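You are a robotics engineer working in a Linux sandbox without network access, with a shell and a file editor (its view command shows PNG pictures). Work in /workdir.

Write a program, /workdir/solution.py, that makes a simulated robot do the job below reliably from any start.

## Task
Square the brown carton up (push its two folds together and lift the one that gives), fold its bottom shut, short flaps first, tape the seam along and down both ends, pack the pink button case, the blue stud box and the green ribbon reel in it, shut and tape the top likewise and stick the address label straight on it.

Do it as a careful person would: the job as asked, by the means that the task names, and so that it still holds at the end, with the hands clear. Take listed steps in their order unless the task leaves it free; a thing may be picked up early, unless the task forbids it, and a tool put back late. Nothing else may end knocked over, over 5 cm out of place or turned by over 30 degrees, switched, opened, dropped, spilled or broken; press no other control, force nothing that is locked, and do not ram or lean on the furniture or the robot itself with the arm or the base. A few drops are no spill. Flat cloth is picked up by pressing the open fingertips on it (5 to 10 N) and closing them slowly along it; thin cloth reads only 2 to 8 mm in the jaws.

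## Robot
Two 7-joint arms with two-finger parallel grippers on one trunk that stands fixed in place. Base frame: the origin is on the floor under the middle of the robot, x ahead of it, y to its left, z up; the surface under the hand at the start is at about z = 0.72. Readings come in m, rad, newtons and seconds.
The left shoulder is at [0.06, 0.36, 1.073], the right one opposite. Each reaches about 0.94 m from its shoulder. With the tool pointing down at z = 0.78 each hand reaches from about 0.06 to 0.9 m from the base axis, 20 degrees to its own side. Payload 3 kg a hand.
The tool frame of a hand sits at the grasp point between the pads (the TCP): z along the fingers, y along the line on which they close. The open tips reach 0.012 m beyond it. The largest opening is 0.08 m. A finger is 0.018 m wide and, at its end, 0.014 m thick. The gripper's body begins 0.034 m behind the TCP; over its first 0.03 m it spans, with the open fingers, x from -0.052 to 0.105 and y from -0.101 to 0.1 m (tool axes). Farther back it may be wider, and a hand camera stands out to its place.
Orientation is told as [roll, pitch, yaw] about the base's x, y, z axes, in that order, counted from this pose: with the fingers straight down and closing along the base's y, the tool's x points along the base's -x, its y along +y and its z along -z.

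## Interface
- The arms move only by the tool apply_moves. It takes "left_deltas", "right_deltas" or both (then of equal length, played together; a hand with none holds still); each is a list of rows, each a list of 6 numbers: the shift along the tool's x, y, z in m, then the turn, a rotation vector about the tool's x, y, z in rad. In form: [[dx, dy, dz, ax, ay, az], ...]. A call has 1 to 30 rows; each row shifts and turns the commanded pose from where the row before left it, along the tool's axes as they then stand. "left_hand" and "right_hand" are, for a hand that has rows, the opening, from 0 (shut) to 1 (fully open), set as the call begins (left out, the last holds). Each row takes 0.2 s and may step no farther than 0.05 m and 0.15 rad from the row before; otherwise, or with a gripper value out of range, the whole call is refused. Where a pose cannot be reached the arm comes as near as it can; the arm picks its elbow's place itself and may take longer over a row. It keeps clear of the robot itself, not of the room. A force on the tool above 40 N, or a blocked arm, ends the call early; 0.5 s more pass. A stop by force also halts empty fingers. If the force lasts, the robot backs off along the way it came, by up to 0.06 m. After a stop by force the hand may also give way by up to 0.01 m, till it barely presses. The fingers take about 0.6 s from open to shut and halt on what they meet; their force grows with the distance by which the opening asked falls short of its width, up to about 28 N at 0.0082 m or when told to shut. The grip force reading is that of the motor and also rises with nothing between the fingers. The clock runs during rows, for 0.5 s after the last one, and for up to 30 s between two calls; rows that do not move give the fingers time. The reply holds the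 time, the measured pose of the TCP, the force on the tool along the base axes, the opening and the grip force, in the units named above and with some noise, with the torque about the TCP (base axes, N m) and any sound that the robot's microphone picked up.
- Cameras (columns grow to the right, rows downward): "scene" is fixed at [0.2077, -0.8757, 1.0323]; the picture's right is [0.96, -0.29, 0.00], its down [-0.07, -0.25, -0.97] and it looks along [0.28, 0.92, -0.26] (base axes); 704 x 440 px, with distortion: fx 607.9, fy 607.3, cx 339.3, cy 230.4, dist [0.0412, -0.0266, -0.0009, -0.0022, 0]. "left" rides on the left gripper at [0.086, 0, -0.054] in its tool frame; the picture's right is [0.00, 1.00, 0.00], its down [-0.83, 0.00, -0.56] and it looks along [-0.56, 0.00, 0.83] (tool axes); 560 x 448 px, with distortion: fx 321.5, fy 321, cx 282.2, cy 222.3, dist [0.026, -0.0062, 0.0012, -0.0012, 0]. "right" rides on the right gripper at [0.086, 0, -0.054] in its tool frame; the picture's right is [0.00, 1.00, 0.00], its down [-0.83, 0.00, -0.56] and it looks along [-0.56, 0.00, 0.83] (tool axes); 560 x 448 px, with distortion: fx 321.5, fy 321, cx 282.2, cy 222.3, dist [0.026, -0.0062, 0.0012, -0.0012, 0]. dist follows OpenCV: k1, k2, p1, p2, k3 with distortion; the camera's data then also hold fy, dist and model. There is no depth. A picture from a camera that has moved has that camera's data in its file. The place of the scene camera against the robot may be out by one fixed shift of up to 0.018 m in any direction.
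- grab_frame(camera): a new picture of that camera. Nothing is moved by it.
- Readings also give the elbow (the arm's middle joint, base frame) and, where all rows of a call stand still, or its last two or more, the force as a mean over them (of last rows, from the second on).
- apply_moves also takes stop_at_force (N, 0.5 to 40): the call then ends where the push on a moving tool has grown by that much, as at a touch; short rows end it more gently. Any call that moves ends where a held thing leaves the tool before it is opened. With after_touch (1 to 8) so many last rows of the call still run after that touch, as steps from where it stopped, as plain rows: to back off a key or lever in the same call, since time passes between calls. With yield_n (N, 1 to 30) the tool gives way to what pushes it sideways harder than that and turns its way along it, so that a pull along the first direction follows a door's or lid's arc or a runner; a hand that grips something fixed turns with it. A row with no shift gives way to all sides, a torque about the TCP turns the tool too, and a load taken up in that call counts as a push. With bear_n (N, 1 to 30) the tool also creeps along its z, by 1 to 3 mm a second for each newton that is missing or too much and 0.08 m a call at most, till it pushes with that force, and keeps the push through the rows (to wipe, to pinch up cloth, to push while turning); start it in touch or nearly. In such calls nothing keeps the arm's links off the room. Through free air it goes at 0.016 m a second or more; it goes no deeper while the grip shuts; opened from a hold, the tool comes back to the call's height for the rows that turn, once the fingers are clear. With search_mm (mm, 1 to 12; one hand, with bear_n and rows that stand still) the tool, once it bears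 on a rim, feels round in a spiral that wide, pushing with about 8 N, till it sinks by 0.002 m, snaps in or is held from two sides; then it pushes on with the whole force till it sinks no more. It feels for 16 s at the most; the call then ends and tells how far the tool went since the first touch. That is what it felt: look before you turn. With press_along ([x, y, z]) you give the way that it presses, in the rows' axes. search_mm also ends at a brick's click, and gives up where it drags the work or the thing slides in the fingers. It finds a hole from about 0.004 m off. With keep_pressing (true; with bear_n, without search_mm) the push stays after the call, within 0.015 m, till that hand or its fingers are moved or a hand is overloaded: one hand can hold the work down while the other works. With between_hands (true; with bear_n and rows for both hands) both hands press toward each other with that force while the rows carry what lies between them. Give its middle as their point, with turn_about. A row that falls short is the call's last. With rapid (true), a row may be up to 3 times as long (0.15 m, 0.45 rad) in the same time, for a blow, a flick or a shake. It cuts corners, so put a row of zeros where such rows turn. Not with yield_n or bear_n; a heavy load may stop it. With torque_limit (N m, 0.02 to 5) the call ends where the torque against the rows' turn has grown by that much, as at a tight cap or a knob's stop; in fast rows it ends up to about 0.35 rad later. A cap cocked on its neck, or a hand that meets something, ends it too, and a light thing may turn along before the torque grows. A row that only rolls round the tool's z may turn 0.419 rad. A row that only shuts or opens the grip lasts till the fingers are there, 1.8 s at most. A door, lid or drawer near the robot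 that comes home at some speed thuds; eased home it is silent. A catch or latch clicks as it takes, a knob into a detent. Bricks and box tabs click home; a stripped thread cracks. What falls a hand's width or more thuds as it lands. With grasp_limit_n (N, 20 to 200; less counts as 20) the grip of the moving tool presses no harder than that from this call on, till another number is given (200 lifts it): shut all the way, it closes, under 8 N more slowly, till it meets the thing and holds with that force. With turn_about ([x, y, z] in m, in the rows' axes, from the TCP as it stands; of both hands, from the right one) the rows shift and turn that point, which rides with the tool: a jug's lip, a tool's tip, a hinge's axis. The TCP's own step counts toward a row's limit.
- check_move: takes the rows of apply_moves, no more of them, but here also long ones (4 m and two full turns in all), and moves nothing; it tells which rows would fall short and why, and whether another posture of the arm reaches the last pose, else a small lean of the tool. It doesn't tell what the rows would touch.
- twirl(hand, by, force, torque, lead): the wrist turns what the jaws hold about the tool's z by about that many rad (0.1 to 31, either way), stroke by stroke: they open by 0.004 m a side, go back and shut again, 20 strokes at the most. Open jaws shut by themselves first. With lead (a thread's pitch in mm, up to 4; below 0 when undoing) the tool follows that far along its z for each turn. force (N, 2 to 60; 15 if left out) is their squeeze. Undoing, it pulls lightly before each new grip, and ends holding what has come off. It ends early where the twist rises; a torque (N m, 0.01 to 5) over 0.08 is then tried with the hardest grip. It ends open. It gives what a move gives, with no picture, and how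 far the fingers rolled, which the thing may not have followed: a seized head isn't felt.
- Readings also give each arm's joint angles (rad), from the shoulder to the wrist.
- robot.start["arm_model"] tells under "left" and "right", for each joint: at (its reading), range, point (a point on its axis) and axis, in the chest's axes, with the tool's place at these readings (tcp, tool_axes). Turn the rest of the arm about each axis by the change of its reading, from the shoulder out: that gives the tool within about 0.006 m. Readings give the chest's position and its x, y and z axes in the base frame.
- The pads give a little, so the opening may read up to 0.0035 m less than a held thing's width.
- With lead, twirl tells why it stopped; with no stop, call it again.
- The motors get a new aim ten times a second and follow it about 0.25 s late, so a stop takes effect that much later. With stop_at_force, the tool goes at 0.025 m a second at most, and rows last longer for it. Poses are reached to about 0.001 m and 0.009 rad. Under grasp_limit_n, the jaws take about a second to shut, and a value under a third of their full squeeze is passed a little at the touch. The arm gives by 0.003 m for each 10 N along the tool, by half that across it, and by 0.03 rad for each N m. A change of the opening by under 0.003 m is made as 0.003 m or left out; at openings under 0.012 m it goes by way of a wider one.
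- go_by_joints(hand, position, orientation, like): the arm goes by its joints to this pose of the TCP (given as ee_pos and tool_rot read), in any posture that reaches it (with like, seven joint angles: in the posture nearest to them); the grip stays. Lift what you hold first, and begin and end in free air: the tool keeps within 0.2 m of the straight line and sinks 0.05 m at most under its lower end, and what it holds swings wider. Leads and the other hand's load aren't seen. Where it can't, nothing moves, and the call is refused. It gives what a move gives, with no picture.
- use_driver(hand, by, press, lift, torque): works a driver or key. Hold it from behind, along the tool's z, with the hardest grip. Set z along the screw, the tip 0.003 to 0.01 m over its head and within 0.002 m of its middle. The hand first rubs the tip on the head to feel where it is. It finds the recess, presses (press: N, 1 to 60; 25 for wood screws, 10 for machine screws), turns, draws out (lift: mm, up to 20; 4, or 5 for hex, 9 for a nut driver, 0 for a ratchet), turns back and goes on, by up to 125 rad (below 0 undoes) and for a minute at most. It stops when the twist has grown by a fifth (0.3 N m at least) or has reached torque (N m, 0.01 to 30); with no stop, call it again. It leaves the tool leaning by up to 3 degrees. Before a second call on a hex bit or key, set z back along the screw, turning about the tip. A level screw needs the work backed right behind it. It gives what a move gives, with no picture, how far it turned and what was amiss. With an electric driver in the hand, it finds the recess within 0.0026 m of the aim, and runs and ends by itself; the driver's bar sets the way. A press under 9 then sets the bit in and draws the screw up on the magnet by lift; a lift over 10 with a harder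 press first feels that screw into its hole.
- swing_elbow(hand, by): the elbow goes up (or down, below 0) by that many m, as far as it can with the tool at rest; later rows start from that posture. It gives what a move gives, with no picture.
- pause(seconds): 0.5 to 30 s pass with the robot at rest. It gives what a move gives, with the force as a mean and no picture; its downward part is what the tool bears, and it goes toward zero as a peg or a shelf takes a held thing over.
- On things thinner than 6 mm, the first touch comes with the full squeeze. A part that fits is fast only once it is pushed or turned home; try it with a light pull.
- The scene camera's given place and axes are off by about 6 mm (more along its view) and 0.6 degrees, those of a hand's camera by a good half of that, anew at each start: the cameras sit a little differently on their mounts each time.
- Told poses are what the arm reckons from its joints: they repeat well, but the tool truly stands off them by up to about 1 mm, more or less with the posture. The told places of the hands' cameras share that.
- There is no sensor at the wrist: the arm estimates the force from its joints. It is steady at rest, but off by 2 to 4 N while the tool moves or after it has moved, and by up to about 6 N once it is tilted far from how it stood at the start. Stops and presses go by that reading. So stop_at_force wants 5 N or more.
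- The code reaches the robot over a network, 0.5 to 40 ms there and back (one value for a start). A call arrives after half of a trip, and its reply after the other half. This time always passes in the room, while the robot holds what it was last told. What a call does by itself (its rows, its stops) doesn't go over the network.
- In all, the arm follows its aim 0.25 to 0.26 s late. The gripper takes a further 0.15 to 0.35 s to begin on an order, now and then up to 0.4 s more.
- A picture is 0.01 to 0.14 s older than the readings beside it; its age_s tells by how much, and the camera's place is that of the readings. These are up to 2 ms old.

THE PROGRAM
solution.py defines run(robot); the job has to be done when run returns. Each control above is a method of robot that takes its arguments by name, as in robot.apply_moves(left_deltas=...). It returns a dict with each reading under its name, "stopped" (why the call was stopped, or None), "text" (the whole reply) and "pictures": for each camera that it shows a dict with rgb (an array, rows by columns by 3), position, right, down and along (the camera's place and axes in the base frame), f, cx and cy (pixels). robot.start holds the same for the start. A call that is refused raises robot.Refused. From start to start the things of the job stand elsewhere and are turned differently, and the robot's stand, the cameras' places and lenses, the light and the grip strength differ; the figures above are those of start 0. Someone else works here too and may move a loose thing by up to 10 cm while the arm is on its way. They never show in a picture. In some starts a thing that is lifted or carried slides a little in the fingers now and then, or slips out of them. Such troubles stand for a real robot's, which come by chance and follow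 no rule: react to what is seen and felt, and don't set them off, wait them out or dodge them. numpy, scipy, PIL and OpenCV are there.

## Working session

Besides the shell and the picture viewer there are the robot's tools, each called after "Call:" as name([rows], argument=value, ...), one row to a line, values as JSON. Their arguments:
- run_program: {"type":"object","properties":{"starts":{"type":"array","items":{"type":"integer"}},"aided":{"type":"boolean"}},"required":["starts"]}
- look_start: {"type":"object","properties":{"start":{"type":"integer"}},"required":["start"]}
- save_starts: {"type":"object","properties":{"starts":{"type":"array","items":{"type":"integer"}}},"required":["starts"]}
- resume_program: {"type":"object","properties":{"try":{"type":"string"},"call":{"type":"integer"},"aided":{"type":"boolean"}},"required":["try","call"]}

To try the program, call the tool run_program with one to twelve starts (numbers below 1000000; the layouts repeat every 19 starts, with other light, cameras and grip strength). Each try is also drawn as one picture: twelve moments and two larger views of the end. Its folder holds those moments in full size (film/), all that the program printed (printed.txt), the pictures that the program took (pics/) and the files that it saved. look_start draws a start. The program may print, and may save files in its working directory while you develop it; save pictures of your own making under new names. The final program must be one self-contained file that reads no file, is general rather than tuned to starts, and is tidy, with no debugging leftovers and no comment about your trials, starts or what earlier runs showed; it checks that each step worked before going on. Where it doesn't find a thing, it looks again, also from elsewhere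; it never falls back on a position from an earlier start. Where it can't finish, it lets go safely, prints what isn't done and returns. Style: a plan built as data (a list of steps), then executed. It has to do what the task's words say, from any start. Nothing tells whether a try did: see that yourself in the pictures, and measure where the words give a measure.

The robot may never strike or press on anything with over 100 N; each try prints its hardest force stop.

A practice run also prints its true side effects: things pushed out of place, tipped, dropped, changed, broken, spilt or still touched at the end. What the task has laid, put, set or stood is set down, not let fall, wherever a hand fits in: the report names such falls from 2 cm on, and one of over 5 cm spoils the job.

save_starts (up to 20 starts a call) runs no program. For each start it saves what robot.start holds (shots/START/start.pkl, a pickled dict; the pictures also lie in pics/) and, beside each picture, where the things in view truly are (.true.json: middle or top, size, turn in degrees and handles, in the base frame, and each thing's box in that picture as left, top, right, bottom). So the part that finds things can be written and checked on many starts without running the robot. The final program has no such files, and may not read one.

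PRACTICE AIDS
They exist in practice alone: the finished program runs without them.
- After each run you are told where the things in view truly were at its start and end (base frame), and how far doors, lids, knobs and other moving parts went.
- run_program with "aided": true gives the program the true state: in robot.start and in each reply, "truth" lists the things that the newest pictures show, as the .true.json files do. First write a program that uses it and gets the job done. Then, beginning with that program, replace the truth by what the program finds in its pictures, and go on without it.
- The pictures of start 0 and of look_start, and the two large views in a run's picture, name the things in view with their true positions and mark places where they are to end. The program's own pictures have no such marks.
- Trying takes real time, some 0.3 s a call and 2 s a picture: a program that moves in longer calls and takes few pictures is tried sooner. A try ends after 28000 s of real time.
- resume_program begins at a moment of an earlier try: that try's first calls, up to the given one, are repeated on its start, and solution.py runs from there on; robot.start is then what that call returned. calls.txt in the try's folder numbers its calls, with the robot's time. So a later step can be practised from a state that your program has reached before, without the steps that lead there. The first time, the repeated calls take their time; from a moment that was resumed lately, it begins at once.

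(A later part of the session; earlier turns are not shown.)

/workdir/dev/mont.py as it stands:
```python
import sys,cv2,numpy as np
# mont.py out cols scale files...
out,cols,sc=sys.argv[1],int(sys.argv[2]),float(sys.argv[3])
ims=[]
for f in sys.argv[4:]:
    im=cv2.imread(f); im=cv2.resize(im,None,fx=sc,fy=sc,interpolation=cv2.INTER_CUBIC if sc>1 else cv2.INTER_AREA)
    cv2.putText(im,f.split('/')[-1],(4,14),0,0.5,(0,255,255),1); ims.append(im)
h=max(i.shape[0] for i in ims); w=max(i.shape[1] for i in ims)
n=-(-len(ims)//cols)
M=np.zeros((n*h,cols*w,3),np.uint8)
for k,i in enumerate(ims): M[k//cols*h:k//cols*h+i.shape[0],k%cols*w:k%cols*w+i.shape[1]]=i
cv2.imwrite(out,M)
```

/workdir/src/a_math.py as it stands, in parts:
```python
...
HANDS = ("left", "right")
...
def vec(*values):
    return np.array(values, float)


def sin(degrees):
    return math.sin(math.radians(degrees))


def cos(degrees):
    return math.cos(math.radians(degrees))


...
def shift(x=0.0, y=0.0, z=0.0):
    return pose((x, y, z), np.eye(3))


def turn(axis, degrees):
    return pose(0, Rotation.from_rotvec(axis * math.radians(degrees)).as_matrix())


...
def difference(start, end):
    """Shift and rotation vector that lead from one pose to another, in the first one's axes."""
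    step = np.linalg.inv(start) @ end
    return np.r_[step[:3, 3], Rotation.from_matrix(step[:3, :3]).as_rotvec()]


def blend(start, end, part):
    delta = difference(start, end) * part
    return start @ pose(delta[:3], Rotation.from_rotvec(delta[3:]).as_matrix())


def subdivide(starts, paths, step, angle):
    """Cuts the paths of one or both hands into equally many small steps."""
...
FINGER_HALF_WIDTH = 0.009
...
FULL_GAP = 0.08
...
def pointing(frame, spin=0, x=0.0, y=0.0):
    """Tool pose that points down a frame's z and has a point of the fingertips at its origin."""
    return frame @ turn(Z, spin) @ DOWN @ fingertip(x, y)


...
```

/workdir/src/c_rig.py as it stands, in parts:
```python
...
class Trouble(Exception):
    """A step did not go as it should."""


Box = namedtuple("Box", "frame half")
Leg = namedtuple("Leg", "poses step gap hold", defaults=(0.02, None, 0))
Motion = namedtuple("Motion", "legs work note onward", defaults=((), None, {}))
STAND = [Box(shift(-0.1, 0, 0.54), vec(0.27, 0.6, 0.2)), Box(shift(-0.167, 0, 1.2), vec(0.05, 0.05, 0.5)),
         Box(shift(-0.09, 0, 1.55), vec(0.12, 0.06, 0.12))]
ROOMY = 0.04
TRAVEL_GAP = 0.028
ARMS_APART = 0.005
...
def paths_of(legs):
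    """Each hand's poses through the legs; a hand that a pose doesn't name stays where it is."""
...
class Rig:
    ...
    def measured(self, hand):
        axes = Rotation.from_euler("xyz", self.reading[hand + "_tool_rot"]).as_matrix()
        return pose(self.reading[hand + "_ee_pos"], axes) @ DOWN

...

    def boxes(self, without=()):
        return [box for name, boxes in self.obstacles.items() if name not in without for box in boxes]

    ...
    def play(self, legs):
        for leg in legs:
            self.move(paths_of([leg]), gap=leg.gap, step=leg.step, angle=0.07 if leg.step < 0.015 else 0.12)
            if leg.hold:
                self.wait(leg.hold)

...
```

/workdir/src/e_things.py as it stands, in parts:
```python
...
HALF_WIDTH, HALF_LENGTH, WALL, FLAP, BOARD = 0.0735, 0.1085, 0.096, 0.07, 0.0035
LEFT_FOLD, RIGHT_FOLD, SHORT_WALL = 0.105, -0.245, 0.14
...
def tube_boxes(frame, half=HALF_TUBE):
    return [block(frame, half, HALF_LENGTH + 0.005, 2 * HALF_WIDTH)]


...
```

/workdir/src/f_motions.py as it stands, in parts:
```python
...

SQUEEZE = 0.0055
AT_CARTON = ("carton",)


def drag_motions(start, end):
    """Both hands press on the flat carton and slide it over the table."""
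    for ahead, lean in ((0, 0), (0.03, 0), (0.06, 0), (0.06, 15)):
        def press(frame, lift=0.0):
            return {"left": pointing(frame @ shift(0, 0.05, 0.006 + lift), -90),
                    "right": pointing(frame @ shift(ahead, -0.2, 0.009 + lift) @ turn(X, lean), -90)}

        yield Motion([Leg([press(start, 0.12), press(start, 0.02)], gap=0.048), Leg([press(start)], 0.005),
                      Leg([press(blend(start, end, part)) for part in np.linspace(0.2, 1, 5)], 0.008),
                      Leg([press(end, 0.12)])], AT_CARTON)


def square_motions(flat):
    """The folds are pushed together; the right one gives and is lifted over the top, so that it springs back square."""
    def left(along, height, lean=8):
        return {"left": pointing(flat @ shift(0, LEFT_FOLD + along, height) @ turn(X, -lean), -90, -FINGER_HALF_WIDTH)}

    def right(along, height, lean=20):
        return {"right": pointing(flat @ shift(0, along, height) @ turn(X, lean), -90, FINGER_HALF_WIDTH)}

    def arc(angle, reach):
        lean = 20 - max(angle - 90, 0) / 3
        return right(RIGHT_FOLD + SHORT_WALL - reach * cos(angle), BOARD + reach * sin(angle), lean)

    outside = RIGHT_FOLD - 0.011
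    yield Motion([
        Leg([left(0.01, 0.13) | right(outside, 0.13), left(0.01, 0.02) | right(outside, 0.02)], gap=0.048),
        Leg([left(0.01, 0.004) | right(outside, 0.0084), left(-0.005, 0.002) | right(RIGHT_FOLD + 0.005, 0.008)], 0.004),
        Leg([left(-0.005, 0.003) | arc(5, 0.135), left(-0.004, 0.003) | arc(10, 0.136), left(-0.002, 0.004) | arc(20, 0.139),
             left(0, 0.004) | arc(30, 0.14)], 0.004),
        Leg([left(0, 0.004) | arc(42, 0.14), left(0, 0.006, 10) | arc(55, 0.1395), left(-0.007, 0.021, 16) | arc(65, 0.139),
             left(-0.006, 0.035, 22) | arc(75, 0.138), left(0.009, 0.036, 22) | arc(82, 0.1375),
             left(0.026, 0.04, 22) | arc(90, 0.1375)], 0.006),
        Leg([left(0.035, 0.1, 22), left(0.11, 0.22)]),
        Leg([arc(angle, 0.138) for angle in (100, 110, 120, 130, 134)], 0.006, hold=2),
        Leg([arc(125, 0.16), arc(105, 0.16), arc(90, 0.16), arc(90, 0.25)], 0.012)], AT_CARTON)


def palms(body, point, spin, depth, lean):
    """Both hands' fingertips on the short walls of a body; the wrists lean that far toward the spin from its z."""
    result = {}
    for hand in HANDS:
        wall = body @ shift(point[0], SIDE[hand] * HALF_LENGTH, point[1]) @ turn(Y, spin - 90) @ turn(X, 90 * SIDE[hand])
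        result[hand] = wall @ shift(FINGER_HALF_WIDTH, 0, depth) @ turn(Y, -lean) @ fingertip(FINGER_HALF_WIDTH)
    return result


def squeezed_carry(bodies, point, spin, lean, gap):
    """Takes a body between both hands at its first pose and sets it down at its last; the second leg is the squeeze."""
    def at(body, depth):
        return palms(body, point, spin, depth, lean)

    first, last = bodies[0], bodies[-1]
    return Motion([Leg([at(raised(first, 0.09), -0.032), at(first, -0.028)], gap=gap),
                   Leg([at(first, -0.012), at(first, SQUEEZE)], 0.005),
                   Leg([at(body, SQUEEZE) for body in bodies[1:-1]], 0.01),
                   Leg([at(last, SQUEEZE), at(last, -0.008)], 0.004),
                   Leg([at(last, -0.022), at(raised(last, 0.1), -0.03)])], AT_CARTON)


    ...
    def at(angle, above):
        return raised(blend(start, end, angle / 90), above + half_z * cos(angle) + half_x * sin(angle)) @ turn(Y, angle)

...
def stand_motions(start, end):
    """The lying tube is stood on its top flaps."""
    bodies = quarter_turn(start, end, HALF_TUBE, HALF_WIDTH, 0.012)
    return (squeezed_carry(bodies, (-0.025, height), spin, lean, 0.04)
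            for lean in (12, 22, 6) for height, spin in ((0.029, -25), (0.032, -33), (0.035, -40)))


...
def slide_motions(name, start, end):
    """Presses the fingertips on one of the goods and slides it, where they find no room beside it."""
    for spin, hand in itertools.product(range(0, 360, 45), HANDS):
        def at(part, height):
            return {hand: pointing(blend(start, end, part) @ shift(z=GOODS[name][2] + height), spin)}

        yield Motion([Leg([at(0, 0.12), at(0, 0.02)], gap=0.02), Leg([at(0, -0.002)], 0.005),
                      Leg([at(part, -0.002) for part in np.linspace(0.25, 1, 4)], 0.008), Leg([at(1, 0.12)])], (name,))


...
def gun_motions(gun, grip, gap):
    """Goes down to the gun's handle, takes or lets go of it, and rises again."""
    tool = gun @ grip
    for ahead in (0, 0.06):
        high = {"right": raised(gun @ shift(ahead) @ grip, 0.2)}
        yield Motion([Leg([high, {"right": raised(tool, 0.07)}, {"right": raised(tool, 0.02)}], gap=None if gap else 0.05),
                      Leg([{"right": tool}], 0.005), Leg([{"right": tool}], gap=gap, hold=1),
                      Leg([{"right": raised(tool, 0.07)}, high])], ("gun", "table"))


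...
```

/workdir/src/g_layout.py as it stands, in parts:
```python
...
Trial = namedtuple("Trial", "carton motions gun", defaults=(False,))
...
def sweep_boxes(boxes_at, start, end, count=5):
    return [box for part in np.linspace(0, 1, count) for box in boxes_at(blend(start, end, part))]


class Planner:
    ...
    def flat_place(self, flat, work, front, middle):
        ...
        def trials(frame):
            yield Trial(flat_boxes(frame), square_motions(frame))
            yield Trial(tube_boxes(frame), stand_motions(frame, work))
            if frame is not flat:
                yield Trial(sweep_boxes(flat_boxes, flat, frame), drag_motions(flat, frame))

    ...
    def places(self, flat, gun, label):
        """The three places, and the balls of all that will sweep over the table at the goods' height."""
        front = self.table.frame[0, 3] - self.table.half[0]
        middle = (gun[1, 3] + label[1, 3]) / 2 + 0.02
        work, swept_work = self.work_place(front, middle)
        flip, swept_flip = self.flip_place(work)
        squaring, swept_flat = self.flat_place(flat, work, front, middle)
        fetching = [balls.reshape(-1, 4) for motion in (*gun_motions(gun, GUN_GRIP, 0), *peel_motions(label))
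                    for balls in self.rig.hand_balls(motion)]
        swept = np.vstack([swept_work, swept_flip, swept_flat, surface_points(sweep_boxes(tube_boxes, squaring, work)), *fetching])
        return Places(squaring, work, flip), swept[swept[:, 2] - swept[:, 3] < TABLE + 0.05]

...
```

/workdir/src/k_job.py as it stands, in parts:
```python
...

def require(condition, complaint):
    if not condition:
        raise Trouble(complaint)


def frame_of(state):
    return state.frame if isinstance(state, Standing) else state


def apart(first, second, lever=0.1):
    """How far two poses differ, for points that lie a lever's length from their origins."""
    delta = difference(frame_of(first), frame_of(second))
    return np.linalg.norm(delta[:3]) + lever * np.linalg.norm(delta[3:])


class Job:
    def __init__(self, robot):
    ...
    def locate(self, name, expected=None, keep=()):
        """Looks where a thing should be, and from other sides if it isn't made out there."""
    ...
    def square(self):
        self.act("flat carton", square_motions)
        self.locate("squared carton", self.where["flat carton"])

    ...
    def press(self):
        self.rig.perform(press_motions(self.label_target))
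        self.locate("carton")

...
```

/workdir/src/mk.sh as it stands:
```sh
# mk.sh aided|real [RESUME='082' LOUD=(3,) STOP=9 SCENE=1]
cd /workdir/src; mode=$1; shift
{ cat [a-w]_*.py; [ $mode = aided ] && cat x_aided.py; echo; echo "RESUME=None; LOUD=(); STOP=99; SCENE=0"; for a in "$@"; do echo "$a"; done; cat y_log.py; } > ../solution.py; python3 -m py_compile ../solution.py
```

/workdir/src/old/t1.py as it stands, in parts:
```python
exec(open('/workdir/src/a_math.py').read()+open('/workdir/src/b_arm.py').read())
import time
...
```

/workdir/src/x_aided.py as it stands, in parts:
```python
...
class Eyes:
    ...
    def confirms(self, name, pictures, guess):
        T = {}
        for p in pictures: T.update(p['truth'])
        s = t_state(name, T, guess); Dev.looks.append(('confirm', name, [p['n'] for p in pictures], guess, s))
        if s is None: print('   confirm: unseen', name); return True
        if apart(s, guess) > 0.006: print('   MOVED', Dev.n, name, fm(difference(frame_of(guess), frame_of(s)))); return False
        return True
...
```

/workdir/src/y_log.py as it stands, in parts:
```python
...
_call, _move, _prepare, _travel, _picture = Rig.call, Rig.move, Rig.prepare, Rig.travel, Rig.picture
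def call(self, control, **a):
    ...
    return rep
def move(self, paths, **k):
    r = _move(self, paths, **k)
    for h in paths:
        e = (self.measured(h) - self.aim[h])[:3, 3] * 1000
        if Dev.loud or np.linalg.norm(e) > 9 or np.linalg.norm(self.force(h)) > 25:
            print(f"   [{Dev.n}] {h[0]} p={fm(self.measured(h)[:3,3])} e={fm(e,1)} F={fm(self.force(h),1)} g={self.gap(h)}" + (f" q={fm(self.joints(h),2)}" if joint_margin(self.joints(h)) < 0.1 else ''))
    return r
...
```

```bash
cd /workdir; for r in 013 014 015; do grep -n "def run" -A70 runs/${r}_start8/solution.py | cut -c1-220; done; grep -n "def tip" -A6 runs/013_start8/solution.py; ls runs/015_start8/pics runs/083_start4/film; sed -n 60,80p runs/083_start4/calls.txt | tr '\n' ';'
```

```text
107:def run(robot):
108-    b = Bot(robot)
109-    c = V(0.363, -0.041, 0.72); Rc = rot(Z, 2.2)
110-    W = lambda a, u, z: c + Rc @ V(a, u, z)
111-    def L(u, z, tilt): return tip(W(0, u, z), Rc @ rot(X, -tilt) @ rpy(0, 0, -90), -0.009)
112-    def Rr(u, z, tilt): return tip(W(0, u, z), Rc @ rot(X, tilt) @ rpy(0, 0, -90), 0.009)
113-    def arc(a, r):
114-        t = math.radians(a); return Rr(-0.105 - r * math.cos(t), 0.0035 + r * math.sin(t), 20)
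115-    b.path(left=[L(0.115, 0.15, 8), L(0.115, 0.02, 8)], right=[Rr(-0.256, 0.15, 20), Rr(-0.256, 0.02, 20)], lh=0.6, rh=0.6)
116-    b.path(left=[L(0.115, 0.004, 8)], right=[Rr(-0.256, 0.0084, 20)], step=0.005, hold=1)
117-    b.path(left=[L(0.097, 0.002, 8)], right=[Rr(-0.237, 0.008, 20)], step=0.004, hold=1)
118-    b.path(left=[L(0.098, 0.003, 8), L(0.100, 0.003, 8), L(0.103, 0.004, 8), L(0.105, 0.004, 8)], right=[arc(5, 0.133), arc(10, 0.135), arc(20, 0.139), arc(30, 0.140)], step=0.004, hold=1)
119-    b.show(30, 'right')
120-    b.path(left=[L(0.104, 0.009, 22)], right=[arc(40, 0.140)], step=0.004, hold=1); b.show(40, 'right')
121-    for a in (55, 70):
122-        b.path(left=[L(0.106, 0.009, 22)], right=[arc(a, 0.140)], step=0.006, hold=1); b.show(a, 'right')
123-    for a in (80, 90, 100, 110):
124-        t = math.radians(a); sh = 0.078 * (math.cos(t) - math.cos(math.radians(76)))
125-        b.path(right=[Rr(-0.105 - 0.14 * math.cos(t) + sh, 0.0035 + 0.139 * math.sin(t), 20)], step=0.004, hold=1); b.show(a, 'right', 'scene')
126-        print(b.force('left'))
107:def run(robot):
108-    b = Bot(robot, (13, 14))
109-    c = V(0.363, -0.041, 0.72); Rc = rot(Z, 2.2)
110-    W = lambda a, u, z: c + Rc @ V(a, u, z)
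111-    def Rr(u, z, tilt): return tip(W(0, u, z), Rc @ rot(X, tilt) @ rpy(0, 0, -90), 0.009)
112-    def at(a, out=0):
113-        t = math.radians(a); sh = 0.078 * (math.cos(t) - math.cos(math.radians(76)))
114-        return Rr(-0.105 - 0.14 * math.cos(t) + sh - out, 0.0035 + 0.139 * math.sin(t), 20)
115-    for a in (92, 103, 112, 120):
116-        b.path(left=[b.cmd['left']], right=[at(a)], step=0.004, hold=1); b.show(a, 'right', 'scene')
117-        p, R = b.cmd['right']
118-        b.path(right=[(p + V(0, -0.01, 0.005), R), (p + V(0, -0.07, 0.02), R)], step=0.008, hold=1); b.show('rel', 'right', 'scene')
119-        b.path(right=[(p + V(0, -0.09, -0.01), R), (p + V(0, -0.03, -0.003), R)], step=0.008)
107:def run(robot):
108-    b = Bot(robot, (14, 17))
109-    c = V(0.363, -0.041, 0.72); Rc = rot(Z, 2.2)
110-    W = lambda a, u, z: c + Rc @ V(a, u, z)
111-    def Rr(u, z, tilt): return tip(W(0, u, z), Rc @ rot(X, tilt) @ rpy(0, 0, -90), 0.009)
112-    def at(a, out=0):
113-        t = math.radians(a); sh = 0.078 * (math.cos(t) - math.cos(math.radians(76)))
114-        return Rr(-0.105 - 0.14 * math.cos(t) + sh - out, 0.0035 + 0.137 * math.sin(t), 20)
115-    for a in (98, 104, 112, 120):
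116-        b.path(left=[b.cmd['left']], right=[at(a)], step=0.004, hold=1); b.show(a, 'right', 'scene')
117-    p, R = b.cmd['right']
118-    b.path(right=[(p + V(0, -0.02, 0.015), R)], step=0.004, hold=1); b.show('rel', 'right', 'scene')
119-    b.path(right=[(p + V(0, -0.05, 0.03), R)], step=0.004, hold=1); b.show('rel', 'right', 'scene')
120-    b.path(right=[(p + V(0, -0.1, 0.05), R)], step=0.008, hold=1); b.show('rel', 'right', 'scene')
27:def tip(p, R, x=0.0, y=0.0): return np.asarray(p, float) - R @ V(x, y, 0.012), R
28-class Bot:
29-    def __init__(s, robot, frm=None):
30-        s.r = robot; s.last = robot.start; s.n = 0; s.quiet = False
31-        s.cmd = {h: s.pose(h) for h in ('left', 'right')}
32-        s.truth = {}; s.hist = {}
33-        if frm:
runs/015_start8/pics:
022_scene.json
022_scene.png
024_right.json
024_right.png
025_scene.json
025_scene.png
027_right.json
027_right.png
028_scene.json
028_scene.png
030_right.json
030_right.png
031_scene.json
031_scene.png
033_right.json
033_right.png
034_scene.json
034_scene.png
036_right.json
036_right.png
037_scene.json
037_scene.png
039_right.json
039_right.png
040_scene.json
040_scene.png
042_right.json
042_right.png
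043_scene.json
043_scene.png

runs/083_start4/film:
00_0s.png
01_11s.png
02_28s.png
03_44s.png
04_56s.png
05_67s.png
06_86s.png
07_99s.png
08_111s.png
09_126s.png
10_149s.png
11_159s.png
60 90.0 s go_by_joints;61 92.0 s go_by_joints;62 93.8 s go_by_joints;63 95.8 s go_by_joints;64 98.7 s apply_moves;65 98.7 s grab_frame;66 98.7 s grab_frame;67 101.0 s apply_moves;68 105.3 s apply_moves;69 111.5 s apply_moves;70 114.4 s apply_moves;71 119.3 s apply_moves;72 121.8 s pause;73 126.3 s apply_moves;74 128.3 s go_by_joints;75 130.6 s go_by_joints;76 133.7 s go_by_joints;77 141.0 s apply_moves;78 142.5 s apply_moves;79 144.3 s go_by_joints;80 145.9 s go_by_joints;
```

```bash
cd /workdir; python3 dev/mont.py /tmp/m.png 3 0.8 runs/015_start8/pics/022_scene.png runs/015_start8/pics/028_scene.png runs/015_start8/pics/031_scene.png runs/083_start4/film/07_99s.png runs/083_start4/film/08_111s.png runs/083_start4/film/09_126s.png
```

```text
(no output)
```

View /tmp/m.png

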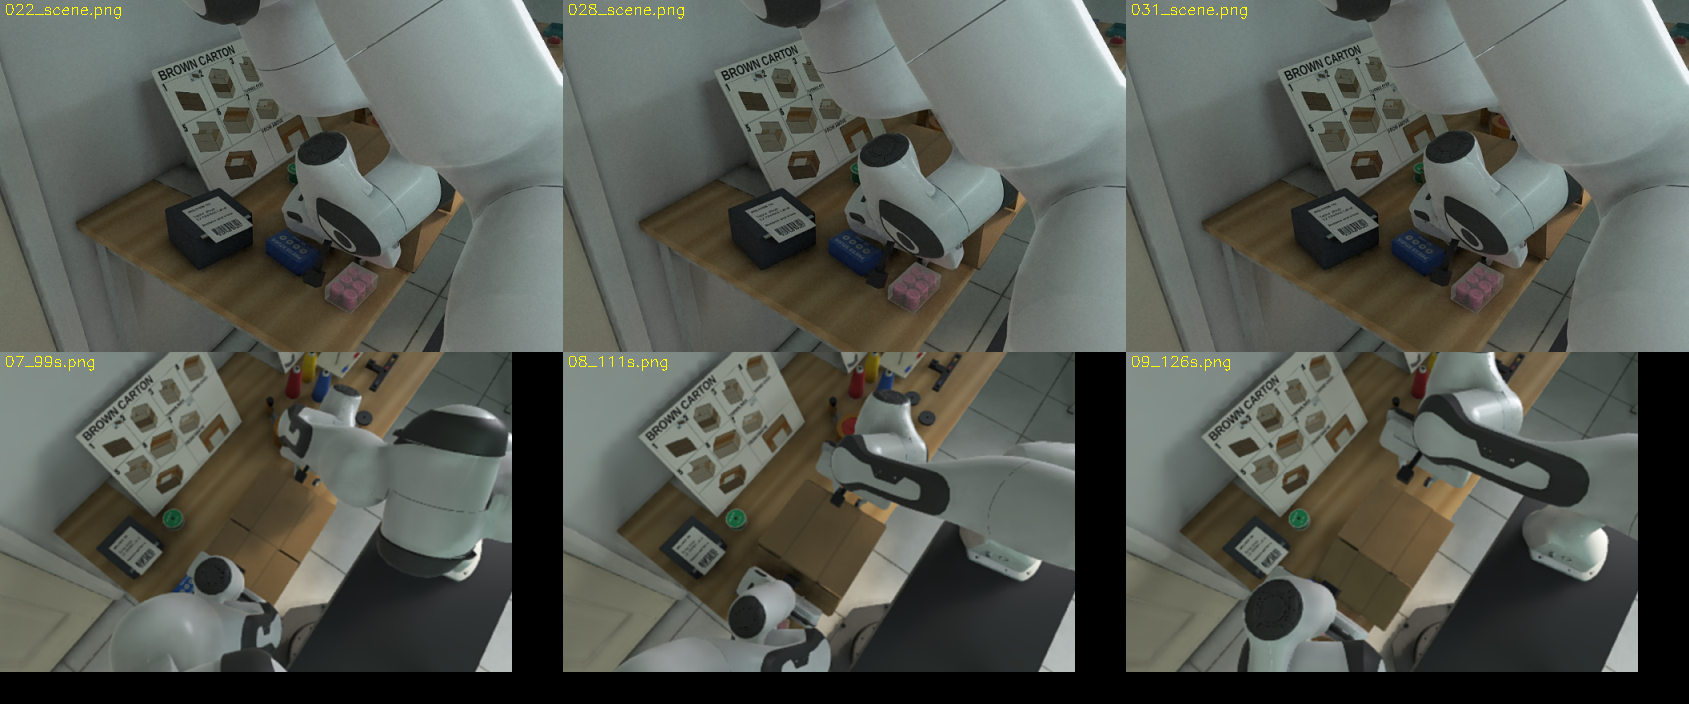

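```bash
cd /workdir/src; python3 - <<'E'
import re
def sub(f, a, b):
    s = open(f).read(); assert s.count(a) == 1, (f, a, s.count(a)); open(f, 'w').write(s.replace(a, b))
s = open('f_motions.py').read()
i, j = s.index('def square_motions'), s.index('def palms')
s = s[:i] + '''def square_motions(flat):
    """The folds are pushed together; the right one gives and is lifted over the top, so that it springs back square.

    The left hand keeps the carton from sliding until the right one presses on it from above.
    """
    def left(along, height, lean=5):
        return {"left": pointing(flat @ shift(0, LEFT_FOLD + along, height) @ turn(X, -lean), -90, -FINGER_HALF_WIDTH)}

    def right(along, height, lean=20):
        return {"right": pointing(flat @ shift(0, along, height) @ turn(X, lean), -90, FINGER_HALF_WIDTH)}

    def arc(angle, reach):
        lean = 20 - max(angle - 100, 0) / 3
        return right(RIGHT_FOLD + SHORT_WALL - reach * cos(angle), BOARD + reach * sin(angle), lean)

    outside = RIGHT_FOLD - 0.011
    rising = [(-0.005, 0.0035, 5, 5, 0.135), (-0.004, 0.0035, 5, 10, 0.136), (-0.002, 0.004, 6, 20, 0.139), (0, 0.0045, 8, 30, 0.14)]
    upright = [(0, 0.005, 9, 42, 0.1405), (-0.001, 0.007, 11, 55, 0.1405), (-0.003, 0.01, 13, 65, 0.1405), (0.002, 0.01, 13, 70, 0.1405),
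               (0.015, 0.01, 13, 80, 0.14), (0.027, 0.01, 13, 90, 0.139), (0.0395, 0.01, 13, 100, 0.137)]
    yield Motion([
        Leg([left(0.01, 0.13) | right(outside, 0.13), left(0.01, 0.02) | right(outside, 0.02)], gap=0.048),
        Leg([left(0.01, 0.004) | right(outside, 0.0084)], 0.004),
        Leg([left(-0.005, 0.0035) | right(RIGHT_FOLD + 0.005, 0.008)], CREEP),
        Leg([left(*station[:3]) | arc(*station[3:]) for station in rising], 0.004),
        Leg([left(*station[:3]) | arc(*station[3:]) for station in upright], 0.006),
        Leg([left(0.05, 0.03, 13), left(0.07, 0.12, 13), left(0.12, 0.22, 13)]),
        Leg([arc(angle, 0.1375) for angle in (110, 120, 130, 134)], 0.006, hold=2),
        Leg([arc(125, 0.16), arc(105, 0.16), arc(90, 0.16), arc(90, 0.25)], 0.012)], AT_CARTON)


''' + s[j:]
open('f_motions.py', 'w').write(s)
sub('f_motions.py', 'gap=0.048), Leg([press(start)], 0.005),', 'gap=0.048), Leg([press(start)], 0.003),')
sub('f_motions.py', 'Leg([at(first, -0.012), at(first, SQUEEZE)], 0.005),', 'Leg([at(first, -0.012), at(first, SQUEEZE)], 0.003),')
sub('f_motions.py', 'Leg([at(0, 0.12), at(0, 0.02)], gap=0.02), Leg([at(0, -0.002)], 0.005),', 'Leg([at(0, 0.12), at(0, 0.012)], gap=0.02), Leg([at(0, -0.002)], CREEP),')
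sub('f_motions.py', 'Leg([{"right": tool}], 0.005), Leg', 'Leg([{"right": tool}], 0.003), Leg')
s = open('c_rig.py').read()
i, j = s.index('    def move(self'), s.index('    def boxes(self')
s = s[:i] + '''    def move(self, paths, gap=None, step=0.035, bumps=2):
        """Plays tool paths, {hand: [pose, ...]}. Where a slow one is stopped at a touch, it creeps on from there."""
        steps = subdivide(self.aim, paths, step, min(0.12, 0.03 + 5 * step))
        for first in range(0, max(map(len, steps.values())), 30):
            parts, arguments = {hand: poses[first:first + 30] for hand, poses in steps.items()}, {}
            for hand, part in parts.items():
                arguments[hand + "_deltas"] = [difference(a, b).tolist() for a, b in zip([self.aim[hand]] + part, part)]
                if gap is not None:
                    arguments[hand + "_hand"] = gap / FULL_GAP
            reply = self.call("apply_moves", **arguments)
            if reply["stopped"] or "out of reach" in reply["text"]:
                self.aim = {hand: self.measured(hand) for hand in HANDS}
                require(bumps and step <= GENTLE and "force" in str(reply["stopped"]), reply["stopped"] or "a pose was out of reach")
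                row = first + np.argmin(sum(vec(*(apart(self.aim[hand], each) for each in part)) for hand, part in parts.items()))
                self.move({hand: poses[row:row + 3] for hand, poses in steps.items()}, gap, CREEP, 0)
                self.move({hand: poses[row + 3:] or poses[-1:] for hand, poses in steps.items()}, gap, step, bumps - 1)
                return
            self.aim.update({hand: part[-1] for hand, part in parts.items()})

''' + s[j:]
open('c_rig.py', 'w').write(s)
sub('c_rig.py', 'self.move(paths_of([leg]), gap=leg.gap, step=leg.step, angle=0.07 if leg.step < 0.015 else 0.12)', 'self.move(paths_of([leg]), leg.gap, leg.step)')
sub('c_rig.py', 'ROOMY = 0.04\n', 'CREEP, GENTLE = 0.0018, 0.006\nROOMY = 0.04\n')
sub('c_rig.py', '''    """A step did not go as it should."""

''', '''    """A step did not go as it should."""


def require(condition, complaint):
    if not condition:
        raise Trouble(complaint)

''')
sub('k_job.py', '''def require(condition, complaint):
    if not condition:
        raise Trouble(complaint)


''', '')
sub('k_job.py', '''def apart(first, second, lever=0.1):
    """How far two poses differ, for points that lie a lever's length from their origins."""
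    delta = difference(frame_of(first), frame_of(second))
    return np.linalg.norm(delta[:3]) + lever * np.linalg.norm(delta[3:])


''', '')
sub('a_math.py', 'def blend(', '''def apart(first, second, lever=0.1):
    """How far two poses differ, for points that lie a lever's length from their origins."""
    delta = difference(first, second)
    return np.linalg.norm(delta[:3]) + lever * np.linalg.norm(delta[3:])


def blend(''')
sub('x_aided.py', 'if apart(s, guess) > 0.006', 'if apart(frame_of(s), frame_of(guess)) > 0.006')
sub('y_log.py', '''def move(self, paths, **k):
    r = _move(self, paths, **k)''', '''def move(self, paths, *a, **k):
    r = _move(self, paths, *a, **k)''')
E
grep -n "set_gap\|settle" *.py; cat /tmp/t.py
```

```text
exec(open('/workdir/src/off.py').read())
for st in (range(int(sys.argv[1]),19,2) if len(sys.argv)<3 else map(int,sys.argv[1:])):
    rig=fake_rig(st); L=np.array(rig.L[:2]); t=time.time(); P=Planner(rig); rooms=[]
    def bp(c,m,tr,f=P.best_place):
        fr,sw=f(c,m,tr); rooms.append(min(m(fr),*(P.attempt(x)[0] for x in tr(fr)))); return fr,sw
    P.best_place=bp
    try: pl,swept=P.places(rig.F['flat'],rig.F['gun'],rig.F['label'])
    except Trouble as e: print(st,e,rooms); continue
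    t1=time.time()-t; out=[]
    job=Job.__new__(Job); job.rig=rig; job.where={}; job.places,job.swept=pl,swept
    for n in GOODS: job.note(n,rig.F[n])
    job.note('flat carton',rig.F['flat'])
    def act(name,motions):
        r,_,m=rig.choose(motions(job.where[name])); e=list(m.legs[-1].poses[-1].values())[0]
        out.append('%s %s->%s %s %d'%(name[:4],fm(job.where[name][:2,3]-L,2),fm(e[:2,3]-L,2),m.note or 'slide',1000*r)); return m
    job.act=act
    try: job.make_room()
    except Trouble as e: out.append(str(e))
    out.append(fm([1000*job.access(n) for n in GOODS],0))
    print(st,fm(L,2),'%.0fs %.0fs'%(t1,time.time()-t),'|',' | '.join('%s %d'%(fm(f[:2,3]-L,2),round(yaw_of(f))) for f in pl),'' if pl.flat is rig.F['flat'] else 'drag',fm(vec(*rooms)*1000,0),out,flush=True)
```

```bash
cd /workdir; export OMP_NUM_THREADS=1; (python3 /tmp/t.py 0 > /tmp/a0.txt 2>&1 & python3 /tmp/t.py 1 > /tmp/a1.txt 2>&1; wait); cat /tmp/a0.txt /tmp/a1.txt | sort -n | cut -c1-260; bash src/mk.sh aided "LOUD=(3,)"
```

```text
0 0.74 -0.21 9s 55s | -0.37 0.13 10 | -0.34 0.03 -16 | -0.30 0.03 0 drag 23 16 18 ['pink -0.44 0.31->-0.42 -0.21 right 14', '26 26 4']
1 0.79 -0.16 5s 17s | -0.40 0.11 3 | -0.38 0.02 -19 | -0.34 0.02 0 drag 20 23 19 ['pink -0.42 0.33->-0.27 0.36 left 20', 'blue -0.31 0.27->-0.01 0.32 left 6', 'gree -0.19 0.06->-0.15 0.05 left 27', '32 14 11']
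2 0.73 -0.22 21s 63s | -0.35 0.17 3 | -0.33 0.06 -16 | -0.31 0.06 0 drag 20 19 12 ['pink -0.38 0.35->-0.43 -0.19 left 8', 'gree -0.15 0.15->0.03 0.33 left 12', 'blue -0.27 0.29->-0.31 0.32 slide 9', 'blue -0.31 0.32->-0.29 0.37 left 23', '27 30 25']
3 0.74 -0.26 7s 86s | -0.37 0.13 3 | -0.34 0.03 -16 | -0.30 0.03 0 drag 21 18 19 ['pink -0.40 0.29->-0.23 0.38 left 16', 'blue -0.30 0.30->-0.30 0.35 slide 30', 'gree -0.15 0.15->-0.19 0.22 left 20', '5 15 15']
4 0.79 -0.16 7s 11s | -0.40 0.11 3 | -0.38 0.00 -19 | -0.34 0.00 0 drag 20 21 20 ['pink -0.42 0.35->-0.24 0.23 left 15', 'blue -0.31 0.30->-0.31 0.36 slide 35', '18 26 9']
5 0.74 -0.31 5s 11s | -0.37 0.12 3 | -0.34 0.04 -16 | -0.30 0.04 0 drag 21 20 19 ['pink -0.36 0.29->-0.45 0.35 left 23', 'blue -0.26 0.28->-0.24 0.29 slide 11', 'gree -0.19 0.14->-0.17 0.17 left 23', '46 22 17']
6 0.74 -0.16 5s 44s | -0.37 0.09 3 | -0.34 0.00 -16 | -0.30 0.00 0 drag 21 16 30 ['pink -0.42 0.32->-0.45 0.34 left 22', 'blue -0.33 0.27->-0.30 0.30 slide 13', 'gree -0.14 0.17->-0.29 -0.24 right 7', '48 20 22']
7 0.84 -0.20 11s 27s | -0.38 0.14 3 | -0.36 0.03 -27 | -0.32 0.03 0 drag 20 19 25 ['pink -0.43 0.33->-0.29 0.37 left 30', 'gree -0.15 0.17->-0.15 0.14 left 18', 'blue -0.33 0.27->-0.34 0.28 slide 22', 'blue -0.34 0.28->-0.09 -0.27 right 8', '36 15 18']
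8 0.74 -0.11 8s 21s | -0.37 0.09 3 | -0.34 -0.02 -16 | -0.30 -0.02 0 drag 19 17 18 ['pink -0.44 0.26->-0.31 0.32 right 9', 'blue -0.31 0.25->-0.45 0.31 left 12', 'gree -0.17 0.01->-0.15 0.10 left 27', '22 26 20']
9 0.83 -0.26 8s 13s | -0.38 0.15 3 | -0.36 0.07 -24 | -0.32 0.07 0 drag 23 27 18 ['pink -0.39 0.29->-0.18 0.20 left 20', 'blue -0.24 0.32->-0.23 0.32 left 18', '18 26 57']
10 0.79 -0.31 26s 32s | -0.38 0.13 3 | -0.38 0.05 -19 | -0.34 0.05 0 drag 18 18 12 ['pink -0.40 0.34->-0.17 0.02 right 27', 'blue -0.27 0.32->-0.26 0.32 slide 7', 'gree -0.19 0.12->-0.17 0.13 left 23', '17 23 11']
11 0.84 -0.21 9s 32s | -0.37 0.12 3 | -0.36 0.04 -27 | -0.32 0.04 0 drag 20 21 20 ['blue -0.37 0.30->-0.27 0.30 slide 21', 'pink -0.36 0.23->-0.17 -0.11 right 13', '14 26 16']
12 0.84 -0.26 21s 23s | -0.37 0.12 3 | -0.36 -0.01 -32 | -0.32 -0.01 0 drag 16 22 18 ['pink -0.42 0.30->-0.45 0.35 left 38', '24 26 20']
13 0.84 -0.26 14s 18s | -0.37 0.12 3 | -0.36 0.03 -32 | -0.32 0.03 0 drag 17 17 20 ['pink -0.43 0.25->-0.43 -0.23 right 24', 'blue -0.33 0.29->-0.30 0.31 slide 10', '36 23 11']
14 0.74 -0.21 8s 49s | -0.37 0.13 10 | -0.34 0.03 -16 | -0.30 0.03 0 drag 23 16 18 ['pink -0.39 0.36->-0.33 0.37 left 21', 'gree -0.15 0.07->-0.15 -0.19 slide 15', 'blue -0.27 0.27->-0.33 0.27 slide 8', 'blue -0.33 0.27->-0.06 0.33 left 14', '24 21 13']
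15 0.74 -0.31 22s 33s | -0.37 0.16 3 | -0.34 0.05 -16 | -0.32 0.05 4 drag 23 17 11 ['pink -0.42 0.29->-0.18 -0.04 right 21', 'blue -0.30 0.30->-0.29 0.38 left 9', 'gree -0.17 0.10->-0.15 0.15 left 23', '13 17 11']
16 0.74 -0.16 5s 8s | -0.37 0.09 3 | -0.34 0.01 -16 | -0.30 0.01 0 drag 22 21 16 ['pink -0.43 0.27->-0.45 0.31 left 26', 'blue -0.33 0.28->-0.30 0.33 left 28', '37 21 18']
17 0.74 -0.21 19s 39s | -0.33 0.17 17 | -0.34 0.04 -16 | -0.30 0.04 0 drag 23 18 14 ['pink -0.44 0.32->-0.27 0.37 left 22', 'blue -0.32 0.27->-0.10 -0.26 right 14', 'gree -0.17 0.08->-0.15 -0.16 slide 18', '24 15 15']
18 0.75 -0.24 13s 20s | -0.39 0.09 3 | -0.35 0.00 -16 | -0.31 -0.02 -4 drag 19 15 22 ['pink -0.38 0.24->-0.15 -0.19 right 17', 'blue -0.30 0.30->-0.33 0.33 slide 9', 'gree -0.20 0.14->-0.18 0.16 left 26', '11 38 14']
```

```bash
cd /workdir/src; cat > /tmp/sub.py <<'E'
def sub(f, a, b, n=1):
    f = '/workdir/src/' + f; s = open(f).read(); assert s.count(a) == n, (f, a, s.count(a)); open(f, 'w').write(s.replace(a, b))
def between(f, a, b, new):
    f = '/workdir/src/' + f; s = open(f).read(); i = s.index(a); j = s.index(b, i + 1) if b else len(s); open(f, 'w').write(s[:i] + new + s[j:])
E
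python3 - <<'E'
exec(open('/tmp/sub.py').read())
between('f_motions.py', 'def square_motions', 'def palms', '''def square_motions(flat):
    """The folds are pushed together; the right one gives and is lifted over the top, so that it springs back square.

    The left hand stays till the right one presses from above; the wall that rises against it shifts the carton.
    """
    def left(along, height, lean=5):
        return {"left": pointing(flat @ shift(0, LEFT_FOLD + along, height) @ turn(X, -lean), -90, -FINGER_HALF_WIDTH)}

    def right(along, height, lean=20):
        return {"right": pointing(flat @ shift(0, along, height) @ turn(X, lean), -90, FINGER_HALF_WIDTH)}

    def arc(angle, reach, slid=None):
        slid = np.interp(angle, (66, 100), (0, SQUARED[1, 3])) if slid is None else slid
        return right(RIGHT_FOLD + SHORT_WALL + slid - reach * cos(angle), BOARD + reach * sin(angle), 20 - max(angle - 100, 0) / 3)

    outside = RIGHT_FOLD - 0.011
    rising = [(-0.005, 0.0035, 5, 5, 0.135), (-0.004, 0.0035, 5, 10, 0.136), (-0.002, 0.004, 6, 20, 0.139), (0, 0.0045, 8, 30, 0.14)]
    steep = [left(0, 0.006, 9) | arc(42, 0.1405), left(-0.002, 0.009, 11) | arc(55, 0.1405), left(-0.003, 0.0125, 12) | arc(66, 0.1405)]
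    yield Motion([
        Leg([left(0.01, 0.13) | right(outside, 0.13), left(0.01, 0.02) | right(outside, 0.02)], gap=0.048),
        Leg([left(0.01, 0.004) | right(outside, 0.0084)], 0.004),
        Leg([left(-0.005, 0.0035) | right(RIGHT_FOLD + 0.005, 0.008)], CREEP),
        Leg([left(*station[:3]) | arc(*station[3:]) for station in rising], 0.004),
        Leg(steep, 0.006), Leg([arc(80, 0.14), arc(90, 0.139), arc(100, 0.137)], 0.003),
        Leg([left(0.008, 0.04, 12), left(0.03, 0.12, 12), left(0.08, 0.22, 12)]),
        Leg([arc(angle, 0.1375) for angle in (110, 120, 130, 134)], 0.006, hold=2),
        Leg([arc(angle, reach, SQUARED[1, 3]) for angle, reach in ((125, 0.16), (105, 0.16), (90, 0.16), (90, 0.25))], 0.012)], AT_CARTON)


''')
sub('f_motions.py', 'SQUEEZE = 0.0055\n', 'SQUEEZE = 0.0055\nSQUARED = shift(y=-0.045)\n')
sub('g_layout.py', 'yield Trial(tube_boxes(frame), stand_motions(frame, work))', 'yield Trial(tube_boxes(frame @ SQUARED), stand_motions(frame @ SQUARED, work))')
sub('g_layout.py', 'sweep_boxes(tube_boxes, squaring, work)', 'sweep_boxes(tube_boxes, squaring @ SQUARED, work)')
sub('k_job.py', 'self.locate("squared carton", self.where["flat carton"])', 'self.locate("squared carton", self.where["flat carton"] @ SQUARED)')
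E
cd /workdir; export OMP_NUM_THREADS=1; (python3 /tmp/t.py 0 > /tmp/a0.txt 2>&1 & python3 /tmp/t.py 1 > /tmp/a1.txt 2>&1; wait); cat /tmp/a0.txt /tmp/a1.txt | sort -n | cut -c1-260; bash src/mk.sh aided "LOUD=(3,)"
```

```text
0 0.74 -0.21 6s 15s | -0.39 0.11 3 | -0.34 0.03 -16 | -0.30 0.03 0 drag 23 16 16 ['gree -0.14 0.17->-0.27 0.27 left 7', '28 20 14']
1 0.79 -0.16 5s 11s | -0.40 0.11 3 | -0.38 0.02 -19 | -0.34 0.02 0 drag 20 23 19 ['gree -0.19 0.06->-0.15 0.05 left 27', '34 25 11']
2 0.73 -0.22 21s 62s | -0.35 0.17 3 | -0.33 0.06 -16 | -0.31 0.06 0 drag 20 19 14 ['gree -0.15 0.15->0.03 0.33 left 12', 'blue -0.27 0.29->-0.28 0.27 slide 9', 'blue -0.28 0.27->-0.41 -0.20 left 15', '27 20 25']
3 0.74 -0.26 6s 15s | -0.37 0.13 3 | -0.34 0.03 -16 | -0.30 0.03 0 drag 21 18 19 ['pink -0.40 0.29->-0.43 0.34 left 21', 'blue -0.30 0.30->-0.30 0.32 slide 33', 'gree -0.15 0.15->-0.19 0.22 left 20', '24 20 15']
4 0.79 -0.16 7s 8s | -0.40 0.11 3 | -0.38 0.00 -19 | -0.34 0.00 0 drag 20 21 20 ['24 20 9']
5 0.74 -0.31 5s 11s | -0.37 0.12 3 | -0.34 0.04 -16 | -0.30 0.04 0 drag 21 20 19 ['pink -0.36 0.29->-0.43 0.32 left 23', 'blue -0.26 0.28->-0.26 0.29 slide 14', 'gree -0.19 0.14->-0.17 0.17 left 23', '55 18 17']
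6 0.74 -0.16 5s 46s | -0.31 0.08 5 | -0.34 0.00 -16 | -0.30 0.00 0  21 16 18 ['blue -0.33 0.27->-0.31 0.26 left 20', 'gree -0.14 0.17->-0.39 -0.24 right 7', '50 26 22']
7 0.84 -0.20 11s 16s | -0.38 0.14 3 | -0.36 0.03 -27 | -0.32 0.03 0 drag 20 19 25 ['blue -0.33 0.27->-0.30 0.33 slide 19', 'gree -0.15 0.17->-0.15 0.14 left 18', '19 19 18']
8 0.74 -0.11 8s 18s | -0.37 0.09 3 | -0.34 -0.02 -16 | -0.30 -0.02 0 drag 19 17 18 ['pink -0.44 0.26->-0.44 0.28 left 24', 'blue -0.31 0.25->-0.33 0.28 left 25', 'gree -0.17 0.01->-0.15 0.10 left 27', '21 20 20']
9 0.83 -0.26 8s 10s | -0.38 0.15 3 | -0.36 0.07 -24 | -0.32 0.07 0 drag 23 27 18 ['pink -0.39 0.29->-0.43 0.34 left 30', '53 10 37']
10 0.79 -0.31 27s 32s | -0.38 0.13 3 | -0.38 0.05 -19 | -0.34 0.05 0 drag 18 18 12 ['blue -0.27 0.32->-0.26 0.32 slide 7', 'gree -0.19 0.12->-0.17 0.12 left 30', '24 23 14']
11 0.84 -0.21 9s 38s | -0.37 0.12 3 | -0.36 0.04 -27 | -0.32 0.04 0 drag 20 21 20 ['there is no other place for them', '-22 16 16']
12 0.84 -0.26 22s 24s | -0.37 0.12 3 | -0.36 -0.01 -32 | -0.32 -0.01 0 drag 16 22 18 ['pink -0.42 0.30->-0.42 0.31 right 38', '55 25 20']
13 0.84 -0.26 14s 18s | -0.37 0.12 3 | -0.36 0.03 -32 | -0.32 0.03 0 drag 17 17 20 ['pink -0.43 0.25->-0.43 0.30 left 34', 'blue -0.33 0.29->-0.31 0.31 slide 19', '55 17 11']
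14 0.74 -0.21 6s 48s | -0.39 0.11 3 | -0.34 0.03 -16 | -0.30 0.03 0 drag 23 16 16 ['gree -0.15 0.07->-0.15 -0.19 slide 15', 'blue -0.27 0.27->-0.33 0.27 slide 8', 'blue -0.33 0.27->-0.29 0.28 left 16', '30 20 13']
15 0.74 -0.31 22s 33s | -0.37 0.16 3 | -0.34 0.05 -16 | -0.32 0.05 4 drag 23 17 11 ['pink -0.42 0.29->-0.18 -0.04 right 21', 'blue -0.30 0.30->-0.33 0.36 left 19', 'gree -0.17 0.10->-0.15 0.15 left 23', '13 26 11']
16 0.74 -0.16 5s 6s | -0.37 0.09 3 | -0.34 0.01 -16 | -0.30 0.01 0 drag 22 21 16 ['28 21 18']
17 0.74 -0.21 20s 34s | -0.37 0.15 3 | -0.34 0.04 -16 | -0.30 0.04 0 drag 23 18 14 ['pink -0.44 0.32->-0.44 0.32 left 38', 'blue -0.32 0.27->-0.33 0.34 left 22', 'gree -0.17 0.08->-0.20 0.20 left 20', '27 22 14']
18 0.75 -0.24 11s 17s | -0.37 0.09 3 | -0.35 0.00 -16 | -0.31 -0.02 -4 drag 19 15 19 ['pink -0.38 0.24->-0.41 0.27 slide 21', 'blue -0.30 0.30->-0.33 0.33 slide 9', 'gree -0.20 0.14->-0.18 0.16 left 26', '36 38 14']
```

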